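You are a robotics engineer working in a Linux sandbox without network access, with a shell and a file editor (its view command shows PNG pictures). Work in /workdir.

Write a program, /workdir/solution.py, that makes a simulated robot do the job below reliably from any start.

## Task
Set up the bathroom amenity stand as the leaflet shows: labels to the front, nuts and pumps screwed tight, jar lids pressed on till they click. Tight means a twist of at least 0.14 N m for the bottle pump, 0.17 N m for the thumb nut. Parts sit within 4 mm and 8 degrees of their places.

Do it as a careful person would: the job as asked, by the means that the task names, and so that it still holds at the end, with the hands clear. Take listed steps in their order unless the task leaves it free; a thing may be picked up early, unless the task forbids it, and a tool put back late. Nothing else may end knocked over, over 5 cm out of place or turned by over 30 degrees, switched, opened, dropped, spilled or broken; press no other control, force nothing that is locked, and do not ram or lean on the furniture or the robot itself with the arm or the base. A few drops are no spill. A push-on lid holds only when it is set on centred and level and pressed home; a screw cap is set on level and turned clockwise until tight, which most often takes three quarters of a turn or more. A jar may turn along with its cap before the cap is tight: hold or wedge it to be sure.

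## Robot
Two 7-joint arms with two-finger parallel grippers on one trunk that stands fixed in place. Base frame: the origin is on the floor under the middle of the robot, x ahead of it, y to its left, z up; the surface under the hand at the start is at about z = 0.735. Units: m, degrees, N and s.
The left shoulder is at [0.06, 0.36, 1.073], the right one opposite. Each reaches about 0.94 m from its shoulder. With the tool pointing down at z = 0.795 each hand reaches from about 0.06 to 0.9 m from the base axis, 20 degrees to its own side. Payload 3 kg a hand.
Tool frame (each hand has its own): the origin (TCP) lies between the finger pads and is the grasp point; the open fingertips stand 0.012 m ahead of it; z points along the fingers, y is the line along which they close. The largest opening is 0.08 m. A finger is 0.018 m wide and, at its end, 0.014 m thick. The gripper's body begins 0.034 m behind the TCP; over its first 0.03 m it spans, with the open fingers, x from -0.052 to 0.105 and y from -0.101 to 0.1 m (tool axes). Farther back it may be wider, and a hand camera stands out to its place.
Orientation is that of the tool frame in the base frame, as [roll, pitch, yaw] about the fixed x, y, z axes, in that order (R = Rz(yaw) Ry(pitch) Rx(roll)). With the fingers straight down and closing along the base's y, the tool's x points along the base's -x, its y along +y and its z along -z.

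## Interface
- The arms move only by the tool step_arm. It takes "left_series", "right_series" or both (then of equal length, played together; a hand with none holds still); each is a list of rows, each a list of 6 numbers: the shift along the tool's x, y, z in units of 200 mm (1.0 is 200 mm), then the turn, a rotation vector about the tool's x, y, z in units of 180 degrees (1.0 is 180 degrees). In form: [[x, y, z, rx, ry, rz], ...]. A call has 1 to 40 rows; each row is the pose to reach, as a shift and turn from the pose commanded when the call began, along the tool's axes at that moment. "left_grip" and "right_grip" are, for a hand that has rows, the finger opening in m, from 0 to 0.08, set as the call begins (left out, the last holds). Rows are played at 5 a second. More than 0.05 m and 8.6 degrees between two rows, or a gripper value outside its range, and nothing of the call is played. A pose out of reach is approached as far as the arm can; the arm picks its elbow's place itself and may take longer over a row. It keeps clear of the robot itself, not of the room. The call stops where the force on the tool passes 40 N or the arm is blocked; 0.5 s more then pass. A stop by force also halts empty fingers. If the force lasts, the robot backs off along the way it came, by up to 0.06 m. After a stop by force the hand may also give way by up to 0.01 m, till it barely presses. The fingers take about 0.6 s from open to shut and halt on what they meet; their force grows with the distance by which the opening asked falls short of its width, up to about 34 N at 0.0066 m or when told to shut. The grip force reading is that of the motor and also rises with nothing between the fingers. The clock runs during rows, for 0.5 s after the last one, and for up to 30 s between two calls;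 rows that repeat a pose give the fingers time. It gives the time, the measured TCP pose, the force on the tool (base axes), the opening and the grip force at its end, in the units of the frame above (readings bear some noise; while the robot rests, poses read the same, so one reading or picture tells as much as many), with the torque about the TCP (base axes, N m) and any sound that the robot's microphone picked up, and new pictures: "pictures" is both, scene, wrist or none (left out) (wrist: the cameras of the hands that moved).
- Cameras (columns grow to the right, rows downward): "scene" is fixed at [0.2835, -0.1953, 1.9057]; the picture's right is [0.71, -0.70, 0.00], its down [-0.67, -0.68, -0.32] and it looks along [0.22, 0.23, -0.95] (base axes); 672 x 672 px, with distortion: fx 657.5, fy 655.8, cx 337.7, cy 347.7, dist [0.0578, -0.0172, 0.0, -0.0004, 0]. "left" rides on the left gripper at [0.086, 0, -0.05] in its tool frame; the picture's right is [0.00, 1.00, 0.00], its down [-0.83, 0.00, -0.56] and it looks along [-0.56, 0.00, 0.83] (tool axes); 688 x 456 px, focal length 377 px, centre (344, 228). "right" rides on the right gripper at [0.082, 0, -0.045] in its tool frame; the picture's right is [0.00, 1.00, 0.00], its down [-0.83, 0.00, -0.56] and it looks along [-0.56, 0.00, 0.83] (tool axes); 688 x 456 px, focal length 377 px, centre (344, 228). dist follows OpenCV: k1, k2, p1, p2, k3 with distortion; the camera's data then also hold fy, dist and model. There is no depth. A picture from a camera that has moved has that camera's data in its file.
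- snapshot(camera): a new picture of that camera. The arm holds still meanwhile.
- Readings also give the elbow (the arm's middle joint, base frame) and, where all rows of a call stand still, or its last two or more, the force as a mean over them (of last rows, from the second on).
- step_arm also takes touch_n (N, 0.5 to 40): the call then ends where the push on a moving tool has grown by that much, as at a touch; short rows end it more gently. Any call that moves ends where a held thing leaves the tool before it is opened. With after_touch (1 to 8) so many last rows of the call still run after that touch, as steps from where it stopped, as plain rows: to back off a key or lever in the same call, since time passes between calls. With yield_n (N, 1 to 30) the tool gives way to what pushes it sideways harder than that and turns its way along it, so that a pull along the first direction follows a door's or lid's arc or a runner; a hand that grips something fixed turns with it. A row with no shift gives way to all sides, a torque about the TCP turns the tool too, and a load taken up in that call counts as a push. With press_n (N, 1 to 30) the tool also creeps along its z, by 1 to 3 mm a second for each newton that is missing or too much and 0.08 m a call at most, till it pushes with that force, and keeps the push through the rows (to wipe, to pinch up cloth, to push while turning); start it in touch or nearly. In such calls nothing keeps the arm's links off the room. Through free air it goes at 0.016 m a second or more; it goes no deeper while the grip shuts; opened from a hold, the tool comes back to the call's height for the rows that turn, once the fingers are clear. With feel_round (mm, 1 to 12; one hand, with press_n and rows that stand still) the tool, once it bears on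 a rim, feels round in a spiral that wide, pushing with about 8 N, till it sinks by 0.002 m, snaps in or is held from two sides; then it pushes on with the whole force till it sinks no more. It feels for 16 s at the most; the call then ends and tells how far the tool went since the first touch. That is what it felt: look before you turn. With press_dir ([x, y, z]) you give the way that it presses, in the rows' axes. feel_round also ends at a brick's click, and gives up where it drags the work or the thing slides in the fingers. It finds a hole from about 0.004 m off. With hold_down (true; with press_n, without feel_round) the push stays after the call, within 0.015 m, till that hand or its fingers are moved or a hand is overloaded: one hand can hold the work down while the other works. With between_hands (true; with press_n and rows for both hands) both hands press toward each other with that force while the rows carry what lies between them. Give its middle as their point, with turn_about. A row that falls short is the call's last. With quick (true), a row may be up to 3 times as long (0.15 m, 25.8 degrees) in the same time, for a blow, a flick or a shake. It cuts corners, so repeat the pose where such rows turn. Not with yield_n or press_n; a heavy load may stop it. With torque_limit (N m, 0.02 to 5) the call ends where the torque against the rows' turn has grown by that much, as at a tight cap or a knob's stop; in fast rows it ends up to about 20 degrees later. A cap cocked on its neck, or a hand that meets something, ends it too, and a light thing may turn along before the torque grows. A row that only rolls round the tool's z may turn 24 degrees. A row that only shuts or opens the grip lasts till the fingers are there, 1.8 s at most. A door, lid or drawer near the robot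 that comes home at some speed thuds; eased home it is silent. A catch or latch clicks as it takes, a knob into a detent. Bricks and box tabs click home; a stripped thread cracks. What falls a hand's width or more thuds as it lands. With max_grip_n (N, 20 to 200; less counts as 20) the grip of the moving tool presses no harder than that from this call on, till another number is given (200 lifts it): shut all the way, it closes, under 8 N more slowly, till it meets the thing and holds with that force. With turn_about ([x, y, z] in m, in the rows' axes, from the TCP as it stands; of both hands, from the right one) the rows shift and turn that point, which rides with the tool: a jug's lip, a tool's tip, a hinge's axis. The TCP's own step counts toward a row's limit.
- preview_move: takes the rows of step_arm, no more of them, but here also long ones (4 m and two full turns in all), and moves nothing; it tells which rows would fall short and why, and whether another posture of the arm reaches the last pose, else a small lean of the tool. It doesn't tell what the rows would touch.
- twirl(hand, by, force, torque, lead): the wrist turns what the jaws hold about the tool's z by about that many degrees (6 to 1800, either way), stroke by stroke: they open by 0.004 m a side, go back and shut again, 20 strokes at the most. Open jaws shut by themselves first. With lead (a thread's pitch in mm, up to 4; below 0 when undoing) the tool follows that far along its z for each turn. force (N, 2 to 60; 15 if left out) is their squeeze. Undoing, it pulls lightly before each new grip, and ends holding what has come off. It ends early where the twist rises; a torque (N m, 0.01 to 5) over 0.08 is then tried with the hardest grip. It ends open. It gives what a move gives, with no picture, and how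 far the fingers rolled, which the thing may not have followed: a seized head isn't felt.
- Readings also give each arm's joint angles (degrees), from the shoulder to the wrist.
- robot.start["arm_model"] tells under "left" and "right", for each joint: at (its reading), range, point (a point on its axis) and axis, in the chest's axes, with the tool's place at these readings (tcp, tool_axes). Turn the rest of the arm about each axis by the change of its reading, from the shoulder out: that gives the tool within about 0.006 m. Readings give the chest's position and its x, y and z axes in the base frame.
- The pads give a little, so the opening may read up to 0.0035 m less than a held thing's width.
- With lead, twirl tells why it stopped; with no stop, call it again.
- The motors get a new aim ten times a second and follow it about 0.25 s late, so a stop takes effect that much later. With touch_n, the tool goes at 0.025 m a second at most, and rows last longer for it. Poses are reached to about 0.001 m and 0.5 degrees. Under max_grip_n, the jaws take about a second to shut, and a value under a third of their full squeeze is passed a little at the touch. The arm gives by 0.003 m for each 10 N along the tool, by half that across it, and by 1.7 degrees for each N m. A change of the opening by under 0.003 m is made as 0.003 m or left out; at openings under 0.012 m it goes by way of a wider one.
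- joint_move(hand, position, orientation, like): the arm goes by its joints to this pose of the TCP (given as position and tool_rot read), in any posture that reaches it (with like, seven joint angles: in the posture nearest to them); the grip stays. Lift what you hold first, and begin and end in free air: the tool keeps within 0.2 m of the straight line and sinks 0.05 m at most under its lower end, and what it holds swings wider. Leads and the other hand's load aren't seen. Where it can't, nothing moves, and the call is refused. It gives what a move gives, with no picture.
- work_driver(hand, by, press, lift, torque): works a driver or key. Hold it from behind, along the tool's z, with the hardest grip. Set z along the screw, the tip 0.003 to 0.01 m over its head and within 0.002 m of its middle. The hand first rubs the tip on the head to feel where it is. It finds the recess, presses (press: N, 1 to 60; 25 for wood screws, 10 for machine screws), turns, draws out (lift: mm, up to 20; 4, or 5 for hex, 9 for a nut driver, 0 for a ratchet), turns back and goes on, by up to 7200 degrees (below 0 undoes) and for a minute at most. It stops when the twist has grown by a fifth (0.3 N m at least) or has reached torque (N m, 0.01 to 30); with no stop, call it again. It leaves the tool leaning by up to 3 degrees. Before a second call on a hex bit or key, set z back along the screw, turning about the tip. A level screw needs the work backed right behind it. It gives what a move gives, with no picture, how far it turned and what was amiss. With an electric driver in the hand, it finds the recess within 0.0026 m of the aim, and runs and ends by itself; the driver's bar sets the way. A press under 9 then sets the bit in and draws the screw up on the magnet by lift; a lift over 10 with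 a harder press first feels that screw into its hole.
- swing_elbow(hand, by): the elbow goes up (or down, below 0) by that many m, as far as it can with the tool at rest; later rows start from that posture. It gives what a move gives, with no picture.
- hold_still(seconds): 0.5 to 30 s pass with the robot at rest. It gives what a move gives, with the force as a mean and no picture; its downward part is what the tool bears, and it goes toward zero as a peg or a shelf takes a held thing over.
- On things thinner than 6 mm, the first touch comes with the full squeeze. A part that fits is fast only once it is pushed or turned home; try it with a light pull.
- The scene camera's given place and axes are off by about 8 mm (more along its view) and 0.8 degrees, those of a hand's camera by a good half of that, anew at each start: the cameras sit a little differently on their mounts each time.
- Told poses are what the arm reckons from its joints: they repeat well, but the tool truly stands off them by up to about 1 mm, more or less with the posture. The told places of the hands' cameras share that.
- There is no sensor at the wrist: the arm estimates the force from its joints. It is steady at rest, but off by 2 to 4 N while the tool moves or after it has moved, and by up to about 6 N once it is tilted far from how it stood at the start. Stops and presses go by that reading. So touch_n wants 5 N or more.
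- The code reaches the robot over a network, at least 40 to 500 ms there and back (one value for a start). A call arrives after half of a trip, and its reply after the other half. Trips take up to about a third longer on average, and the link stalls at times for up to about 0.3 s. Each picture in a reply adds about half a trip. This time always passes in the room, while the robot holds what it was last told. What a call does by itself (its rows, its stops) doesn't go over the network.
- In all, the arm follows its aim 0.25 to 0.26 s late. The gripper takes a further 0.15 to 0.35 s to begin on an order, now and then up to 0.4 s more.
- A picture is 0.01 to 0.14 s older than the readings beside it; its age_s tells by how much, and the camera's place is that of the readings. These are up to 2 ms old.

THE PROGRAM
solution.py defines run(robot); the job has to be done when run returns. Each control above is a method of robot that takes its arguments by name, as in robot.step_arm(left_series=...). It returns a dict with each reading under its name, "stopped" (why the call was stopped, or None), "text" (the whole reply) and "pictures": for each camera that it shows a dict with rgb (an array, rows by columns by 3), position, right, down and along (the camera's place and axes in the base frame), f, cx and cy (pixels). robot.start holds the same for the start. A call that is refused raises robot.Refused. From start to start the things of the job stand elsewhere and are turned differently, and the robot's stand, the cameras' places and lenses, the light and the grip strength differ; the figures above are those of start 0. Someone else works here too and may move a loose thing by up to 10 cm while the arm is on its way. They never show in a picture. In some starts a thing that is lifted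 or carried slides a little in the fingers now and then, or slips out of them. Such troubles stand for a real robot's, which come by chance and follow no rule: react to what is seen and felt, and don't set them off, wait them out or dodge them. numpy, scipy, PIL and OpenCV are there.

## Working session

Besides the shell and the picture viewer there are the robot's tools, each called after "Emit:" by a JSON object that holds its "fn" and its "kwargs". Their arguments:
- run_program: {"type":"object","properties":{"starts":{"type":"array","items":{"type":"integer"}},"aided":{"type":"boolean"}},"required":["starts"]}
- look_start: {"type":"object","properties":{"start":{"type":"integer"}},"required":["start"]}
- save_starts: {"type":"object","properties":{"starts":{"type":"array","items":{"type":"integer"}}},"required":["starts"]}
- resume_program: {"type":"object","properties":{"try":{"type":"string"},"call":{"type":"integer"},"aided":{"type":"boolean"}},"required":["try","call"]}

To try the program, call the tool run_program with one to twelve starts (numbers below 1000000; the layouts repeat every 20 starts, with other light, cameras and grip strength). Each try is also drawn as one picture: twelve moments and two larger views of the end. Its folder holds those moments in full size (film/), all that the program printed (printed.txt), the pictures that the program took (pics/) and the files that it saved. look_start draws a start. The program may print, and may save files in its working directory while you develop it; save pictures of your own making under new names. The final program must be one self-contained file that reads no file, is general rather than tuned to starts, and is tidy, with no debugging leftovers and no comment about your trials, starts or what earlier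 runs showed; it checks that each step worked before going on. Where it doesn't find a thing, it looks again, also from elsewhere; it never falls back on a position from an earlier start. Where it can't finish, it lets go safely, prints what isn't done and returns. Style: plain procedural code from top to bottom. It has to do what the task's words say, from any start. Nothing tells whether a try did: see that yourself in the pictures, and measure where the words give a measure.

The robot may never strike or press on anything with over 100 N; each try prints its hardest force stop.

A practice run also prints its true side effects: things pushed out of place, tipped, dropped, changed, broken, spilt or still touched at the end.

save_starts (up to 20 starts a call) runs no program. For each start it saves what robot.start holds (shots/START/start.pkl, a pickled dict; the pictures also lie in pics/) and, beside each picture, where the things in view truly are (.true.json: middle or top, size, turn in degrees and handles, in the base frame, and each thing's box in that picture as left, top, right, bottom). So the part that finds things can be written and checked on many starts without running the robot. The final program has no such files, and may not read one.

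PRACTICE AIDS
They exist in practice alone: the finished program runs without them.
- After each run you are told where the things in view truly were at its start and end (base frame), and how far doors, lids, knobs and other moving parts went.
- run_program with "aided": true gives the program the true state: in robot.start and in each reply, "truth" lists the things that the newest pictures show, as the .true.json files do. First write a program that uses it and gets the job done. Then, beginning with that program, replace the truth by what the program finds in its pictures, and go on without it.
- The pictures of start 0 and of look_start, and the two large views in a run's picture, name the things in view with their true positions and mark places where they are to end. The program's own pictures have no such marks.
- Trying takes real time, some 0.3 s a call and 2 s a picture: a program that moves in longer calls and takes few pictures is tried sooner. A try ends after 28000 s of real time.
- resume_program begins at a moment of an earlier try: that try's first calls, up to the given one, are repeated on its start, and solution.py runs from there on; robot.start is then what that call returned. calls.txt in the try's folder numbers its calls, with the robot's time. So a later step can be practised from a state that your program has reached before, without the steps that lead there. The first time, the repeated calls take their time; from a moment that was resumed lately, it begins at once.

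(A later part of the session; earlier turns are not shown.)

```bash
cd /workdir; cat src/d_vision.py; cat dev/t_col.py; cat /tmp/c.py
```

```text
# ---------------------------------------------------------------- finding the parts

# Each colour is a stroke in the plane of log(red / green) and log(green / blue): its two ends and
# its width, then the mean and spread of the log of its brightness.
COLOURS = {
    "white": ((0.0, 0.07), (0.08, 0.19), 0.04, 4.85, 0.35),
    "black": ((-0.02, 0.0), (0.12, 0.25), 0.07, 3.05, 0.35),
    "orange": ((0.56, 0.75), (0.72, 1.25), 0.08, 3.9, 0.5),
    "green": ((-0.2, 0.55), (-0.8, 0.48), 0.09, 3.8, 0.5),
    "purple": ((0.33, -0.15), (0.34, -0.6), 0.08, 4.0, 0.5),
    "blue": ((-0.15, -0.16), (-0.36, -0.28), 0.06, 4.2, 0.4),
    "pink": ((0.47, 0.03), (0.53, 0.22), 0.07, 4.3, 0.4),
    "teal": ((-0.3, 0.13), (-1.05, 0.02), 0.08, 3.8, 0.45),
    "brass": ((0.25, 1.1), (0.45, 1.6), 0.12, 4.0, 0.55),
    "tan": ((0.3, 0.66), (0.45, 0.8), 0.06, 4.5, 0.45),
    "yellow": ((0.09, 0.65), (0.18, 0.97), 0.05, 4.55, 0.45),
    "wood": ((0.13, 0.33), (0.26, 0.52), 0.04, 4.6, 0.5),
    "table": ((-0.1, -0.01), (-0.19, -0.08), 0.035, 4.6, 0.45),
    "slate": ((-0.07, 0.0), (-0.01, 0.05), 0.035, 4.2, 0.45),
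}
SHAPE_DATA = {}


def shape_data(kind):
    """Points on a kind's skin with their normals, areas and paint, and its middle and size."""
    if kind not in SHAPE_DATA:
        solids, random = KINDS[kind]["solids"], np.random.default_rng(0)
        hulls = [ConvexHull(solid) for solid in solids]
        faces = np.vstack([solid[hull.simplices] for solid, hull in zip(solids, hulls)])
        normals = np.vstack([hull.equations[:, :3] for hull in hulls])
        areas = np.cumsum(norm(np.cross(faces[:, 1] - faces[:, 0], faces[:, 2] - faces[:, 0])))
        chosen = np.searchsorted(areas, (np.arange(220) + 0.5) / 220 * areas[-1])
        points = (random.dirichlet([1, 1, 1], 220)[..., None] * faces[chosen]).sum(1)
        normals = normals[chosen]
        label = (points >= LABEL[0] - 0.1).all(1) & (points <= LABEL[2] + 0.1).all(1) & (kind == "bottle")
        white = label | (points[:, 2] < -0.5) | ((normals[:, 2] > 0.9) & (kind == "jar")
                                                 & (norm(points[:, :2]) < 18.5))
        middle = points[points[:, 2] > -0.5].mean(0) * UP
        SHAPE_DATA[kind] = dict(points=points, normals=normals, white=white, middle=middle,
                                size=norm(points[points[:, 2] > -0.5] - middle).max())
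    return SHAPE_DATA[kind]


def middle_of(kind, place):
    return moved(place, shape_data(kind)["middle"][None])[..., 0, :]


def colour_map(view, colour):
    """How likely each point of the half-size picture is to have this colour."""
    if "colours" not in view:
        small = cv2.resize(view["rgb"], None, fx=0.5, fy=0.5, interpolation=cv2.INTER_AREA)
        level = np.log(small * arms[view["hand"]]["gain"] + 6)
        tint, light, odds = level[..., :2] - level[..., 1:], level.mean(2), {}
        for name, (one, two, width, mean, spread) in COLOURS.items():
            way = np.subtract(two, one)
            off = tint - one - np.clip((tint - one) @ way / (way @ way), 0, 1)[..., None] * way
            square = dot(off, off) / width ** 2 + ((light - mean) / spread) ** 2
            odds[name] = (1 + square / 6) ** -4.5 / (width * (norm(way) + 2.5 * width) * spread)
        total = sum(odds.values()) + 0.05
        odds["metal"] = odds["white"] + odds["slate"] + odds["black"]
        view["colours"] = {name: (255 * odd / total).astype(np.uint8) for name, odd in odds.items()}
    return view["colours"][colour] * np.float32(1 / 255)


def outline(view, kind, place, screen):
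    """Points of the thing that should lie on edges in the view, with the edges' normals there."""
    camera = camera_pose(view)
    seen_from, eye = inv(camera) @ place, camera[:3, 3]
    if middle_of(kind, seen_from)[2] < 30:
        return np.zeros((0, 3)), np.zeros((0, 2)), 1
    loops = []
    for solid in KINDS[kind]["solids"]:
        spots = pixels(view, moved(seen_from, solid)).astype(np.float32)
        loops.append(solid[cv2.convexHull(spots, returnPoints=False)[:, 0]])
    covers = [pixels(view, moved(seen_from, loop)) for loop in loops]
    loops += [line for line, facing in KINDS[kind]["lines"]
              if unit(inv(seen_from)[:3, 3] - line.mean(0)) @ facing > 0.25]
    points, normals = [], []
    for index, loop in enumerate(loops):
        loop = np.vstack([loop, loop[:1]])
        spots = pixels(view, moved(seen_from, loop))
        run = np.r_[0, np.cumsum(norm(np.diff(spots, axis=0)) + 1e-6)]
        marks = np.arange(0.5, run[-1], max(3, run[-1] / 150))
        side = np.searchsorted(run, marks) - 1
        part = ((marks - run[side]) / np.diff(run)[side])[:, None]
        found = loop[side] + part * (loop[side + 1] - loop[side])
        bare = np.ones(len(found), bool)
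        for number, cover in enumerate(covers):
            if number != index < len(covers):
                inward = unit(np.roll(cover, -1, 0) - cover)[:, ::-1] * [-1, 1]
                bare &= dot(pixels(view, moved(seen_from, found))[:, None] - cover, inward).min(1) < -1
        points.append(found[bare])
        normals.append((unit(spots[side + 1] - spots[side])[:, ::-1] * [1, -1])[bare])
    points, normals = np.vstack(points), np.vstack(normals)
    shown = in_picture(view, pixels(view, moved(seen_from, points)))
    shown &= ~hidden(moved(place, points), eye, screen)
    return points[shown], normals[shown], max(len(points), 1)


def edge_matches(view, kind, place, screen, reach):
    """For each point of the outline: how far the picture's nearest edge lies off, and how strong it is."""
    points, normals, count = outline(view, kind, place, screen)
    if len(points) < 8:
        return None
    local = moved(inv(camera_pose(view)) @ place, points)
    offsets, colours = profiles(view["rgb"], pixels(view, local), normals, reach)
    change = slopes(12 * np.sqrt(colours * arms[view["hand"]]["gain"] + 2))
    offset, height = peaks(offsets, norm(change) * np.exp(-0.5 * (offsets / (1.2 * reach)) ** 2))
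    return dict(points=points, local=local, normals=normals, offset=offset, height=height,
                share=len(points) / count)


def fit_pose(name, place, views, reaches, sigma=(20, 20, 20, 20, 20, 20), anchor=None):
    """Moves the thing's outline on to the edges in the views.

    sigma tells how far it is likely to move along and about the axes of anchor.
    """
    kind, change = things[name]["kind"], np.zeros(6)
    anchor = pose(*middle_of(kind, place)) if anchor is None else anchor
    offset, stiffness = inv(anchor) @ place, 1 / np.square(sigma, dtype=float)
    blocks = [screens(view, name) for view in views]
    for reach in reaches:
        rows, gaps_px, weights = [], [], []
        for view, screen in zip(views, blocks):
            match = edge_matches(view, kind, place, screen, reach)
            if match is None:
                continue
            local, normals = match["local"], match["normals"]
            pull = view["focal"] / local[:, 2:] * np.c_[normals, -dot(normals, local[:, :2]) / local[:, 2]]
            pull = pull @ (inv(anchor) @ camera_pose(view))[:3, :3].T
            arm = moved(inv(anchor) @ place, match["points"]) - change[:3]
            rows.append(np.c_[pull, np.radians(np.cross(arm, pull))])
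            gaps_px.append(match["offset"])
            weights.append(np.clip(match["height"] / 4 - 0.5, 0, 1) * min(1, 60 / len(local)))
        if not rows:
            break
        rows, gaps_px, weights, step = np.vstack(rows), np.hstack(gaps_px), np.hstack(weights), np.zeros(6)
        for scale in (reach, reach / 2, reach / 3, reach / 4):
            weight = weights / (1 + ((gaps_px - rows @ step) / scale) ** 2) / (0.5 + 0.25 * reach) ** 2
            step = np.linalg.solve(rows.T * weight @ rows + np.diag(stiffness),
                                   rows.T @ (weight * gaps_px) - stiffness * change)
        change = change + step
        place = anchor @ nudge(change) @ offset
    return place


def agreement(name, place, view):
    """How well the view bears out this pose, from 0 to 1, and what share of the thing it shows."""
    kind, screen = things[name]["kind"], screens(view, name)
    match = edge_matches(view, kind, place, screen, 3)
    if match is None:
        return 0.0, 0.0
    edges = np.mean(np.clip(match["height"] / 3 - 0.6, 0, 1) * (np.abs(match["offset"]) < 1.3))
    data, camera = shape_data(kind), camera_pose(view)
    skin = moved(place, data["points"])
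    spots = pixels(view, moved(inv(camera), skin))
    weight = np.maximum(dot(data["normals"] @ place[:3, :3].T, unit(camera[:3, 3] - skin)), 0) ** 2
    weight *= in_picture(view, spots) & ~hidden(skin, camera[:3, 3], screen)
    own, white = (sample(colour_map(view, colour), spots / 2) for colour in (things[name]["colour"], "white"))
    paint = weight @ np.where(data["white"], 1 - own, own) / (weight.sum() + 1e-6)
    return edges * min(1.0, 0.25 + paint), match["share"]


def support(name, place, views):
    """The agreement of several views, each counted by the share of the thing that it shows."""
    marks = np.array([agreement(name, place, view) for view in views])
    return marks[:, 0] @ marks[:, 1] / max(marks[:, 1].sum(), 0.6)


def is_round(kind):
    return len(KINDS[kind]["yaws"]) > 2


def tipped(up):
    """The least turn that makes this direction point up."""
    axis = np.cross(up, UP) + [0, 1e-6, 0]
    return nudge(np.r_[0, 0, 0, angle(up, UP) * axis / norm(axis)])


def levelled(kind, place, limit):
    """The pose tipped to the nearest way in which the thing rests, if that is within the limit."""
    place = unspun(kind, place)
    top = max((place[:3, :3] @ way[2, :3] for way in [np.eye(4)] + KINDS[kind]["rests"]), key=lambda up: up[2])
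    middle = pose(*middle_of(kind, place))
    return middle @ tipped(top) @ inv(middle) @ place if angle(top, UP) < limit else None


def unspun(kind, place):
    """The pose of a round thing, turned about its own axis till its y axis is level."""
    if not is_round(kind) or abs(place[2, 2]) > 0.999:
        return place
    return place @ pose(yaw=np.degrees(np.arctan2(-place[2, 1], -place[2, 0])))


def lowest(kind, place):
    return moved(place, np.vstack(KINDS[kind]["solids"]))[:, 2].min()


def height_over_ground(name, place):
    """How far the thing's underside is above the seat, top or holder that would bear it."""
    kind, way = things[name]["kind"], (place - things[name]["goal"])[:3, 3]
    if kind not in CAPS and norm(way[:2]) < 5 and place[2, 2] > 0.9:
        return way[2]
    points = np.vstack(KINDS[kind]["solids"])
    points = moved(place, points[points[:, 2] > -0.5])
    level = points[:, 2].min()
    sole = points[points[:, 2] < level + 0.5]
    sole = (sole + np.linspace(0, 1, 15)[:, None, None] * (sole.mean(0) - sole)).reshape(-1, 3)
    tops = [middle[2, 3] + half[2] for middle, half, corner in TOPS + FIXTURES[4:]
            if distances(bundle([(middle, half * [1, 1, 99], corner)]), sole).min() < -2]
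    return level - max([top for top in tops if top < level + 12], default=0)


def refine(name, place, views, reaches=(8, 6, 4, 3, 2)):
    """Fits the pose both freely and as resting flat; gives the better mark and its pose."""
    kind = things[name]["kind"]
    free = fit_pose(name, place, views, reaches)
    choices = [(0.0, free)]
    for start, again in ((place, reaches), (free, (4, 3, 2))):
        flat = levelled(kind, start, 14)
        if flat is not None:
            drop = height_over_ground(name, flat)
            grounded = drop < 7
            flat = fit_pose(name, shifted(flat, -UP * drop * grounded), views, again,
                            (20, 20, 0.2 if grounded else 3, 0.05, 0.05, 20))
            choices.append((0.06 if grounded else 0.03, flat))
    marks = [support(name, choice, views) + bonus + 0.06 * round(choice[2, 2]) - misfit(name, choice)
             for bonus, choice in choices]
    return max(marks), unspun(kind, choices[np.argmax(marks)][1])


def colour_seeds(name, views, near, count):
    """Points, as low and high corner give the region, at which the views show the thing's colour."""
    kind, (low, high) = things[name]["kind"], near
    size = min(shape_data(kind)["size"], 40)
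    plan = patch(np.arange(max(low[0], -374), high[0], 7), np.arange(low[1], high[1], 7), 0)
    layers = [plan + z * UP for z in range(8, 120 if kind in ("pump", "bar", "nut") else 70, 10)]
    grid = np.vstack([layer[distances(bundle(WALLS), layer).min(0) > -15] for layer in layers])
    votes, voters = np.zeros(len(grid)), np.zeros(len(grid))
    for view in views:
        local = moved(inv(camera_pose(view)), grid)
        spots, chart = pixels(view, local), colour_map(view, things[name]["colour"])
        shown = in_picture(view, spots) & (norm(local) < 560) & (local[:, 2] > 60)
        if not shown.any():
            continue
        radius = 0.5 * size * view["focal"] / np.median(local[shown, 2])
        blob = cv2.GaussianBlur(chart, (0, 0), 0.45 * radius) - cv2.GaussianBlur(chart, (0, 0), 1.3 * radius)
        screen = above_tops(screens(view, name))
        for part in np.array_split(np.flatnonzero(shown), shown.sum() // 1500 + 1):
            bare = ~hidden(grid[part], camera_pose(view)[:3, 3], screen)
            votes[part] += bare * sample(blob, spots[part] / 2)
            voters[part] += bare
    votes /= voters + 0.7
    others = part_blocks([name])
    seeds = []
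    for index in np.argsort(-votes)[:3000]:
        if len(seeds) == count or votes[index] < 0.04:
            break
        if all(norm(grid[index] - seed) > 0.9 * size for seed in seeds) and \
                (not others or distances(bundle(others), grid[index][None]).min() > 0):
            seeds.append(grid[index])
    return seeds


def colour_poses(name, seed, views):
    """Poses round the seed in which the thing best covers its colour in the views, best first."""
    kind, random = things[name]["kind"], np.random.default_rng(1)
    data, patches = shape_data(kind), []
    for view in views:
        camera = camera_pose(view)
        local = moved(inv(camera), seed[None])[0]
        half = (data["size"] + 25) * view["focal"] * norm(local) / local[2] ** 2
        corner, pitch = pixels(view, local) - half, half / 24
        spots = corner + pitch * np.mgrid[:49, :49][::-1].transpose(1, 2, 0).reshape(-1, 2)
        rays = unit(np.c_[(spots - view["centre"]) / view["focal"], np.ones(len(spots))])
        fronts = moved(camera, rays * (norm(local) - min(data["size"], 30)))
        shown = in_picture(view, spots) & ~hidden(fronts, camera[:3, 3], above_tops(screens(view, name)))
        own, white = (sample(colour_map(view, colour), spots / 2) for colour in (things[name]["colour"], "white"))
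        patch = np.c_[own - 0.3, 0.7 * white - 0.7 * own] * shown[:, None]
        patches.append((view, inv(camera), corner, pitch, patch.reshape(49, 49, 2).astype(np.float32)))

    def cover(places):
        total = np.zeros(len(places))
        for view, inverse, corner, pitch, patch in patches:
            seen_from = (inverse @ places).astype(np.float32)
            points = moved(seen_from, data["points"].astype(np.float32))
            facing = -dot(data["normals"].astype(np.float32) @ seen_from[:, :3, :3].transpose(0, 2, 1), unit(points))
            values = sample(patch, (pixels(view, points) - corner) / pitch)
            total += dot(np.maximum(facing, 0), np.where(data["white"], values[..., 1], values[..., 0]))
        sunk = -moved(places, data["points"])[..., 2].min(1)
        return total / len(patches) / 55 - np.maximum(sunk - 1, 0) / 40

    standing = [pose(yaw=yaw) for yaw in range(0, max(360 // len(KINDS[kind]["yaws"]), 60), 30)]
    lying = [pose(yaw=yaw) @ way for way in KINDS[kind]["rests"] if way[2, 2] > -0.5 for yaw in ROUND[::2]]
    places = pose(*seed) @ np.array(standing + lying) @ pose(*-data["middle"])
    for shift, yaw, tilt, keep in ((8, 10, 3, 24), (5, 9, 7, 12), (3, 6, 6, 8), (2, 4, 4, 6), (1.3, 3, 3, 6)):
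        steps = random.normal(size=(len(places), 600 // len(places), 6)) * [shift, shift, shift, tilt, tilt, yaw]
        steps[..., :2] *= max(1, data["size"] / 45)
        steps[:, 0] = 0
        middles = frame(np.tile(np.eye(3), (len(places), 1, 1)), middle_of(kind, places))[:, None]
        trials = middles @ nudge(steps.reshape(-1, 6)).reshape(*steps.shape[:2], 4, 4) @ inv(middles) @ places[:, None]
        marks = cover(trials.reshape(-1, 4, 4)).reshape(steps.shape[:2])
        order = np.argsort(-marks.max(1))[:keep]
        places = trials[order, marks.argmax(1)[order]]
    return places


def best_views(views, point, name, count=4):
    """The views that show this point best."""
    def merit(view):
        camera = camera_pose(view)
        local = moved(inv(camera), point[None])
        probes = point + np.mgrid[-1:2, -1:2, 0:2].reshape(3, -1).T * [18, 18, 12]
        shown = in_picture(view, pixels(view, moved(inv(camera), probes)))
        return (shown & ~hidden(probes, camera[:3, 3], screens(view, name))).mean() * 300 / (norm(local[0]) + 100)

    ranked = sorted(((merit(view), index) for index, view in enumerate(views)), reverse=True)
    return [views[index] for mark, index in ranked[:count] if mark > 0.2]


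def search(name, views, near, hints=()):
    """The pose that the views bear out best, among the hints and in the region, and its mark."""
    best = (0.0, None)
    for hint in hints:
        chosen = best_views(views, middle_of(things[name]["kind"], hint), name)
        if chosen:
            best = max(best, refine(name, hint, chosen), key=lambda found: found[0])
    for seed in colour_seeds(name, views, near, 5) if best[0] < 0.6 else []:
        chosen = best_views(views, seed, name)
        for place in colour_poses(name, seed, chosen) if chosen else []:
            best = max(best, refine(name, place, chosen), key=lambda found: found[0])
        if best[0] > 0.75:
            break
    return best


def misfit(name, place):
    """A deduction for a pose in which the thing floats or sits inside something else."""
    data, others = shape_data(things[name]["kind"]), part_blocks([name, things[name]["base"]])
    skin = moved(place, data["points"])
    core = moved(place, (data["points"] + data["middle"]) / 2)
    sunk = -distances(bundle(TOPS[:2] + WALLS[:3]), skin).min()
    shared = (distances(bundle(others), core).min(0) < 0).mean() if others else 0
    afloat = distances(bundle(TOPS + FIXTURES + part_blocks([name])), skin).min()
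    return np.clip((sunk - 4) / 30, 0, 0.5) + np.clip((afloat - 5) / 30, 0, 0.5) + shared


def face_label(name, place, views):
    """Turns a bottle's pose so that its label is where the views have it; tells if they leave no doubt."""
    grid, odds = patch(-22, range(-14, 15, 7), range(27, 60, 8)), np.zeros(4)
    for view in views:
        camera, screen = camera_pose(view), screens(view, name)
        for side in range(4):
            turned = place @ pose(yaw=90 * side)
            points = moved(turned, grid)
            spots = pixels(view, moved(inv(camera), points))
            shown = in_picture(view, spots) & ~hidden(points, camera[:3, 3], screen)
            facing = -turned[:3, 0] @ unit(camera[:3, 3] - points.mean(0))
            if facing > 0.15 and shown.sum() > 5:
                own, white = (np.mean(sample(colour_map(view, colour), spots[shown] / 2))
                              for colour in (things[name]["colour"], "white"))
                odds[side] += min(1, 3 * facing) * np.sqrt(shown.mean()) * (0.2 + white - 1.5 * own)
    first, second = np.argsort(-odds)[:2]
    log("label", name, odds)  # DEV
    return place @ pose(yaw=90 * first), odds[first] - odds[second] > 0.35


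def print_shown(kind, place, view, screen):
    """How clearly the view shows the thing's hole or lettering where this pose has it."""
    camera, total = camera_pose(view), 0.0
    for light, dark, facing in PRINTS.get(kind, []):
        points = moved(place, np.vstack([light, dark]))
        spots = pixels(view, moved(inv(camera), points))
        shown = in_picture(view, spots) & ~hidden(points, camera[:3, 3], screen)
        reds = sample(view["rgb"], spots)[:, 0] + 6
        contrast = np.clip(np.log(reds[:len(light)].mean() / reds[len(light):].mean()), 0, 0.8) - 0.35
        square = (place[:3, :3] @ facing) @ unit(camera[:3, 3] - points.mean(0))
        total += np.clip(3 * square - 0.6, 0, 1) * (shown.mean() > 0.9) * contrast
    return total


def right_way_up(name, place, views):
    """The pose, or that with top and foot swapped, as the views have it; tells if they leave no doubt."""
    kind = things[name]["kind"]
    twin = place @ pose(z=np.vstack(KINDS[kind]["solids"])[:, 2].max(), roll=180)
    choices = [refine(name, start, views) for start in (place, twin)]
    odds = [mark + sum(print_shown(kind, choice, view, screens(view, name)) for view in views)
            for mark, choice in choices]
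    log("way up", name, [round(mark, 2) for mark, _ in choices], np.array(odds))  # DEV
    return choices[np.argmax(odds)][1], abs(odds[0] - odds[1]) > 0.2


def turned_right(name, place, views):
    """Settles the turns and shifts that hardly change a thing's outline; tells if the views leave no doubt."""
    kind = things[name]["kind"]
    if kind == "bottle":
        return face_label(name, place, views)
    if kind in ("pump", "bar"):
        changes = [pose(yaw=yaw) for yaw in range(0, 360, 9)] if kind == "pump" \
            else [pose(y=y) for y in (0, -65, 65)]
        best = max((place @ change for change in changes), key=lambda choice: support(name, choice, views))
        return refine(name, best, views)[1], True
    if kind != "soap" and (things[name]["fell"] or place[2, 2] < 0.7):
        return right_way_up(name, place, views)
    return place, True

"""collect colour samples of the parts from the located / before-grasp views -> /tmp/col.pkl"""
from off import *
import re,collections
S=code(*'abcdef'); S.log=lambda *a:None; G={p[0]:p for p in S.PARTS}; D=collections.defaultdict(list)
for run in sys.argv[2:]:
    V=load(S,run); txt=open(f'/workdir/runs/{run}/log.txt').read().split('\ninspect')[0]; seen=collections.Counter()
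    for m in re.finditer(r'^before grasp (.*?) [\d.]+ .* view (\d+)|^located (.*?) [\d.]+ \w+ \d+ \[.* views \[.* (\d+)\]',txt,re.M):
        n,i=m[1] or m[3],int(m[2] or m[4]); v=V[i]; seen[n]+=1
        if seen[n]>5 or i+1>=len(V): continue
        S.things.clear(); S.things.update({k:dict(t,colour=G[k][2]) for k,t in V[i if m[1] else i+1]['things'].items()}); t=S.things[n]
        if t['pose'] is None: continue
        p=S.fit_pose(n,t['pose'],[v],(9,6,4,3,2),(3,3,.5,.3,.3,1)); e=S.edge_matches(v,t['kind'],p,S.screens(v,n),3)
        if e is None or np.mean(abs(e['offset'])<1.3)<.55: continue
        d=S.shape_data(t['kind']); cam=S.camera_pose(v); skin=S.moved(p,d['points']); sp=S.pixels(v,S.moved(S.inv(cam),skin))
        w=(S.dot(d['normals']@p[:3,:3].T,S.unit(cam[:3,3]-skin))>.45)&~d['white']&S.in_picture(v,sp)&~S.hidden(skin,cam[:3,3],S.screens(v,n))
        if w.sum()>8: D[t['colour']].append((run,i,np.log(S.sample(v['rgb'],sp[w])*S.arms[v['hand']]['gain']+6)))
        v.pop('rgb',0)
pickle.dump(dict(D),open(sys.argv[1],'wb'))
import sys; sys.path.insert(0,'/workdir/dev')
from off import *
S=code(*'abcd'); D={}
for f in('/tmp/col1.pkl','/tmp/col2.pkl'):
    for k,v in pickle.load(open(f,'rb')).items(): D.setdefault(k,[]).extend(v)
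def probs(level):
    tint,light,odds=level[:,:2]-level[:,1:],level.mean(1),{}
    for name,one,two,width,mean,spread in ([(k,*v) for k,v in S.COLOURS.items()] if isinstance(S.COLOURS,dict) else S.COLOURS):
        way=np.subtract(two,one); off=tint-one-np.clip((tint-one)@way/(way@way),0,1)[...,None]*way
        sq=S.dot(off,off)/width**2+((light-mean)/spread)**2; odds[name]=odds.get(name,0)+(1+sq/6)**-4.5/(width*(S.norm(way)+2.5*width)*spread)
    tot=sum(odds.values())+.05; odds['metal']=odds['white']+odds['slate']+odds['black']; return {k:v/tot for k,v in odds.items()}
for k,v in D.items():
    r=sorted((probs(L)[k].mean(),run[-3:],i,np.median(np.c_[L[:,:2]-L[:,1:],L.mean(1)],0).round(2).tolist(),max((p.mean(),n) for n,p in probs(L).items() if n not in(k,'metal'))[1]) for run,i,L in v)
    print(k,len(r),np.percentile([x[0] for x in r],[5,25,50]).round(2)); [print('     ',round(x[0],2),*x[1:]) for x in r[:4] if x[0]<.45]
```

```bash
cd /workdir; cat src/b_arm.py; ls runs | tr '\n' ' '; cd dev; (OMP_NUM_THREADS=1 timeout 500 python t_col.py /tmp/col1.pkl $(cd ../runs; for r in 012_* 011_*; do [ -f $r/views.pkl ] && echo $r; done) 2>&1 | tail -3)
```

```text
# ---------------------------------------------------------------- the arms

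ROLL_RANGE = {"left": (-209, 119), "right": (-119, 209)}
LENS, LENS_AXIS = np.array([86.0, 0.0, -50.0]), np.array([-0.563, 0.0, 0.826])
FINGER = shell([block(-9, 9, 0, 14, -7, 12.5), block(-10.5, 10.5, 1, 17, -22, -7),
                block(-13, 13, 1, 26, -34, -22)], 4.7)
PALM = shell([block(-20, 20, -103, 103, -110, -34, 6), block(-53, -28, -18, 18, -82, -44),
              block(-14, 14, -14, 14, -14, 14, place=pose(96, 0, -65, pitch=-34)),
              block(-35, 35, -5, 5, -5, 5, place=pose(55, 0, -83, pitch=-24))], 9)
CUFF = shell([block(-45, 45, -45, 97, -160, -106, 25), block(-6, 6, -105, -45, -135, -106)], 14)
BALL_RADII = np.array([58, 58, 66, 62, 58, 55, 55, 70])


def hand_points(width):
    """Points on the hand in the tool's frame, and how far each has to keep from things."""
    finger = FINGER + [0, width / 2, 0]
    points = np.vstack([finger, finger * [1, -1, 1], PALM, CUFF])
    return points, np.repeat([0.7, 2.0, 5.0], [2 * len(FINGER), len(PALM), len(CUFF)])


def shoulder_of(hand):
    return moved(inv(arms[hand]["stand"]), arms[hand]["shoulder"][None])[0]


def posture(hand, tools):
    """How the arm would stand at these tool poses, with its elbow up."""
    shoulder, along, point = shoulder_of(hand), tools[..., :3, 2], tools[..., :3, 3]

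    def across(vector, axis):
        return vector - dot(vector, axis)[..., None] * axis

    outward = unit((point - shoulder) * [1, 1, 0])
    offset = unit(across(outward, along))
    for _ in range(5):
        wrist = point - 207 * along - 88 * offset
        span, line = norm(wrist - shoulder), unit(wrist - shoulder)
        bend = np.arccos(np.clip((393 ** 2 + span ** 2 - 327 ** 2) / (2 * 393 * span), -1, 1)) + 0.211
        forearm = line * np.cos(bend)[..., None] - unit(across(UP, line)) * np.sin(bend)[..., None]
        offset = unit(across(forearm + 0.25 * outward, along))
    back = -tools[..., :3, 0]
    roll = np.degrees(np.arctan2(dot(np.cross(back, offset), along), dot(back, offset)))
    middle, side, level = np.mean(ROLL_RANGE[hand]), np.cross(offset, along), unit(np.cross(UP, forearm))
    return dict(wrist=wrist, forearm=forearm, side=side, span=span,
                wring=np.degrees(np.arctan2(dot(np.cross(side, level), forearm), dot(side, level))),
                roll=(roll - middle + 180) % 360 - 180 + middle,
                fold=np.degrees(np.arctan2(dot(forearm, offset), dot(forearm, along))),
                twist=angle(offset, across(outward, along)))


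def lean_cost(lean):
    return lean / 25 + (lean / 60) ** 2


def strain(hand, tools):
    """Cost of holding the tool at these poses; infinite where the arm can't."""
    arm = posture(hand, tools)
    lean = angle(tools[..., :3, 2], -UP)
    spare = np.minimum(arm["roll"] - ROLL_RANGE[hand][0], ROLL_RANGE[hand][1] - arm["roll"])
    able = (arm["span"] < 713) & (arm["span"] > 270) & (spare > 10 + 0.15 * lean) \
        & (arm["fold"] > 0.3 * lean - 3) & (arm["twist"] < 70)
    cost = lean_cost(lean) + np.maximum(arm["span"] - 690, 0) / 25 + np.maximum(45 - spare, 0) / 25 \
        + np.maximum(20 - arm["fold"], 0) / 20
    return np.where(able, cost, np.inf)


def blocks_of(name, place):
    return [(place @ own, half, corner) for own, half, corner in KINDS[things[name]["kind"]]["blocks"]]


def part_blocks(without=()):
    """The blocks of all parts whose places are known."""
    return [piece for name, thing in things.items() if thing["pose"] is not None and name not in without
            for piece in blocks_of(name, thing["pose"])]


def obstacles(hand, without=(), more=()):
    """Everything that this hand could run into, as a bundle that begins with the tops."""
    idle = moved(inv(arms[hand]["stand"]), rest_point(other(hand))[None])[0]
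    idle_arm = block(-450, 60, -110, 135, -15, 500, place=pose(*idle))
    return bundle(TOPS + FIXTURES + WALLS + part_blocks(without) + [idle_arm] + list(more))


def arm_balls(hand, tools):
    """Middles of the balls that cover the wrist and the forearm at these tool poses."""
    arm, point, axis = posture(hand, tools), tools[..., :3, 3], tools[..., :3, 2]
    wrist, side, forearm = arm["wrist"], arm["side"], arm["forearm"]
    return np.stack([point - 185 * axis, point - 245 * axis, wrist, wrist + 45 * side, wrist + 80 * side,
                     wrist + 72 * side - 80 * forearm, wrist + 55 * side - 160 * forearm,
                     wrist - 250 * forearm], -2)


def gaps(hand, tool, body, blocks):
    """Spare room between each block and the arm, whose hand and load are given as body."""
    points, needs = moved(tool, body[0]), body[1]
    middle = points.mean(0)
    clear = distances(blocks, np.vstack([arm_balls(hand, tool), middle])) \
        - np.r_[BALL_RADII, norm(points - middle).max()]
    near = clear[:, -1] < 25
    clear[near, -1] = (distances([part[near] for part in blocks], points) - needs).min(1)
    return clear.min(1)


def other(hand):
    return "left" if hand == "right" else "right"


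def rest_point(hand):
    """Where an idle hand waits, in the base frame."""
    return arms[hand]["shoulder"] + [370, 0, -10]


def reading(hand, name):
    return link["reply"][f"{hand}_{name}"]


def told_pose(hand):
    axes = Rotation.from_euler("xyz", reading(hand, "tool_rot"), degrees=True).as_matrix()
    return frame(axes, 1000 * np.array(reading(hand, "position")))


def tool_pose(hand):
    return inv(arms[hand]["stand"]) @ told_pose(hand)


def opening(hand):
    return 1000 * reading(hand, "gripper_width")


def roll_of(hand):
    return reading(hand, "joint angles")[6] * (1 if hand == "left" else -1)


def play(hand, steps, width=None, **options):
    """Plays steps (shift and rotation vector in the tool's axes) and tells why they stopped."""
    options[f"{hand}_series"] = (np.array(steps, float) / [200, 200, 200, 180, 180, 180]).tolist()
    if width is not None:
        options[f"{hand}_grip"] = float(np.clip(width, 0, 80)) / 1000
    link["reply"] = link["robot"].step_arm(**options)
    link["heard"] += link["reply"]["text"].partition("heard:")[2].partition("\n")[0]
    log_call(hand, steps, width, options)  # DEV
    return link["reply"]["stopped"]


def follow(hand, path, width=None, picture=False, **options):
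    """Moves through these poses, in as many calls as it takes; tells why it stopped."""
    for _ in range(len(path) // 12 + 4):
        if not path:
            return None
        start = tool_pose(hand)
        path = between(start, path[0], 48, 8.4) + path[1:]
        steps = [as_step(inv(start) @ place) for place in path[:40]]
        count = next((i for i, step in enumerate(steps) if norm(step[3:]) > 150), len(steps))
        path = path[count:]
        if picture and not path:
            options["pictures"] = "wrist"
        stopped = play(hand, steps[:count], width, **options)
        if stopped:
            return stopped
    return "the arm doesn't follow" if path else None


def roll(hand, degrees, shift=(0, 0, 0), rate=23.5, **options):
    """Turns the tool about its own axis, clockwise as seen from behind, and shifts it along its axes."""
    count = max(1, int(np.ceil(abs(degrees) / rate)))
    return play(hand, np.arange(1, count + 1)[:, None] / count * np.r_[shift, 0, 0, degrees], **options)


def square_elbow(hand):
    """Brings an elbow that has drifted sideways back up, in small swings that leave the tool in place."""
    for _ in range(6):
        joints, arm = np.array(reading(hand, "joint angles")), posture(hand, tool_pose(hand))
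        if abs(joints[2]) < 10:
            break
        sign = 1 if hand == "left" else -1
        square = np.array([joints[0] + joints[2] * np.cos(np.radians(joints[1])), joints[1], 0, joints[3],
                           sign * arm["wring"], joints[5], sign * arm["roll"]])
        like = joints + (square - joints) * min(1, 20 / abs(joints[2]))
        link["reply"] = link["robot"].joint_move(hand=hand, position=reading(hand, "position"),
                                                 orientation=reading(hand, "tool_rot"), like=like.tolist())
        log_elbow(hand, joints, square)  # DEV
        if abs(reading(hand, "joint angles")[2] - joints[2]) < 3:
            break


def between(start, goal, shift=45.0, turn=8.0, laps=0):
    """Even steps from start to goal; laps adds whole turns about the vertical."""
    change = Rotation.from_matrix(goal[:3, :3] @ start[:3, :3].T)
    quaternion = change.as_quat(canonical=True)
    yaw = np.degrees(2 * np.arctan2(quaternion[2], quaternion[3])) + 360 * laps
    tip = (Rotation.from_rotvec(-yaw * UP, degrees=True) * change).as_rotvec(degrees=True)
    way = goal[:3, 3] - start[:3, 3]
    count = int(max(1, np.ceil(norm(way) / shift), np.ceil((abs(yaw) + norm(tip)) / turn)))
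    parts = np.arange(1, count + 1)[:, None] / count
    turns = Rotation.from_rotvec(parts * yaw * UP, degrees=True) \
        * Rotation.from_rotvec(parts * tip, degrees=True)
    return list(frame(turns.as_matrix() @ start[:3, :3], start[:3, 3] + parts * way))


def swing(hand, start, goal):
    """Steps from start to goal that turn the way the last joint allows, or None."""
    for laps in (0, 1, -1):
        path = between(start, goal, laps=laps)
        arm = posture(hand, np.array([start] + path))
        if np.abs(np.diff(arm["roll"])).max() < 90 and arm["span"][1:].max() < 716 \
                and arm["span"][1:].min() > 240 and arm["twist"][1:].max() < 80:
            return path
    return None


def load_points(hand, width):
    """Like hand_points, with the thing in the hand added."""
    points, needs = hand_points(width)
    if arms[hand]["holds"]:
        name, grip = arms[hand]["holds"], arms[hand]["grip"]
        load = moved(inv(grip), shell(KINDS[things[name]["kind"]]["blocks"], 7))
        points, needs = np.vstack([points, load]), np.r_[needs, np.full(len(load), 1.0)]
    return points, needs


def route(hand, goal, width):
    """The way to the goal in two parts: up as far as is needed and across, then down. Or None.

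    The hand may draw back toward a haven to turn there. Where room is short at the outset, it may
    stay so, but may not get any shorter.
    """
    start, blocks = tool_pose(hand), obstacles(hand, [arms[hand]["holds"]])
    body = load_points(hand, width)
    least = np.minimum(gaps(hand, start, body, blocks) - 0.01, 0)
    base = max(min(start[2, 3], 170), goal[2, 3])
    if not arms[hand]["holds"] and norm((goal - start)[:2, 3]) > 40:
        base = max(base, 150)
    levels = [base + rise for rise in (0, 25, 50, 80, 120, 170)] + [z for z in (240, 160) if z < base]
    havens = moved(inv(arms[hand]["stand"]), rest_point(hand)[None])[0], np.array([-100.0, 0.0, 0.0])
    best, best_merit = None, -np.inf
    for haven, level in itertools.product((None,) + havens, levels):
        price = 0.03 * abs(level - base) + 3 * (haven is not None)
        if best_merit > 17.3 - price:
            continue
        corners = first, last = [shifted(end, UP * max(level - end[2, 3], 0)) for end in (start, goal)]
        if haven is not None:
            pivot = first[:3, 3] + 150 * unit((haven - start[:3, 3]) * [1, 1, 0])
            corners = [first, frame(first[:3, :3], pivot), frame(last[:3, :3], pivot), last]
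        legs = [swing(hand, a, b) for a, b in zip(corners, corners[1:])]
        if None in legs:
            continue
        room = np.min([gaps(hand, place, body, blocks) for place in sum(legs, [first])], 0)
        if (room > least).all() and min(room.min(), 18) - price > best_merit:
            up = between(start, first, 35) + [first] if first[2, 3] > start[2, 3] + 1 else []
            best = sum((leg + leg[-1:] for leg in legs), up)[:-1], between(last, goal, 35) + [goal]
            best_merit = min(room.min(), 18) - price
    return best


def travel(hand, goal, width=None, picture=False):
    """Brings the tool to the goal through free air, after the other hand has made way."""
    if not arms[other(hand)]["resting"]:
        rest(other(hand))
    arms[hand]["resting"] = False
    go(hand, goal, width, picture)


def go(hand, goal, width=None, picture=False):
    way = route(hand, goal, max(opening(hand), width or 0))
    if way is None:
        raise RuntimeError(f"no free way for the {hand} hand")
    stopped = follow(hand, way[0], width)
    if not stopped:
        square_elbow(hand)
        stopped = follow(hand, way[1], picture=picture)
    miss = as_step(inv(goal) @ tool_pose(hand))
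    if stopped or norm(miss[:3]) > 6 or norm(miss[3:]) > 4:
        raise RuntimeError(f"the {hand} hand didn't arrive: {stopped}")


def rest(hand):
    go(hand, inv(arms[hand]["stand"]) @ pose(*rest_point(hand)) @ DOWN)
    arms[hand]["resting"] = True


def wake(robot):
    """Takes the first readings and draws both hands back to where they wait."""
    link.update(robot=robot, reply=robot.start, heard="", rooms={}, aim=None, trouble="it doesn't stay there")
    chest = 1000 * np.array(robot.start["chest position"])
    for hand in ROLL_RANGE:
        arms[hand] = dict(shoulder=chest + 1000 * np.array(robot.start["arm_model"][hand]["point"][0]),
                          stand=np.eye(4), mount=np.eye(4), holds=None, grip=None, resting=True,
                          gain=np.ones(3, np.float32), failed=[])
    for hand in ROLL_RANGE:
        start, goal = tool_pose(hand), pose(*rest_point(hand)) @ DOWN
        back = frame(start[:3, :3], [goal[0, 3], start[1, 3], goal[2, 3]])
        follow(hand, between(start, back) + between(back, goal), 80)
        square_elbow(hand)


002_start0 003_start14 004_start14 005_start14 006_start14 007_start14 007_start34 007_start54 008_start100 008_start102 008_start105 008_start106 008_start107 008_start108 008_start110 008_start111 008_start113 008_start115 008_start117 008_start119 009_start101 009_start103 009_start108 009_start116 010_start100 010_start101 010_start105 010_start111 010_start114 011_start101 011_start114 011_start121 011_start134 012_start104 012_start109 012_start112 012_start118 012_start120 012_start141 012_start154 013_start122 013_start123 013_start126 013_start127 013_start128 013_start130 013_start133 013_start135 013_start136 013_start137 013_start138 013_start139 
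```

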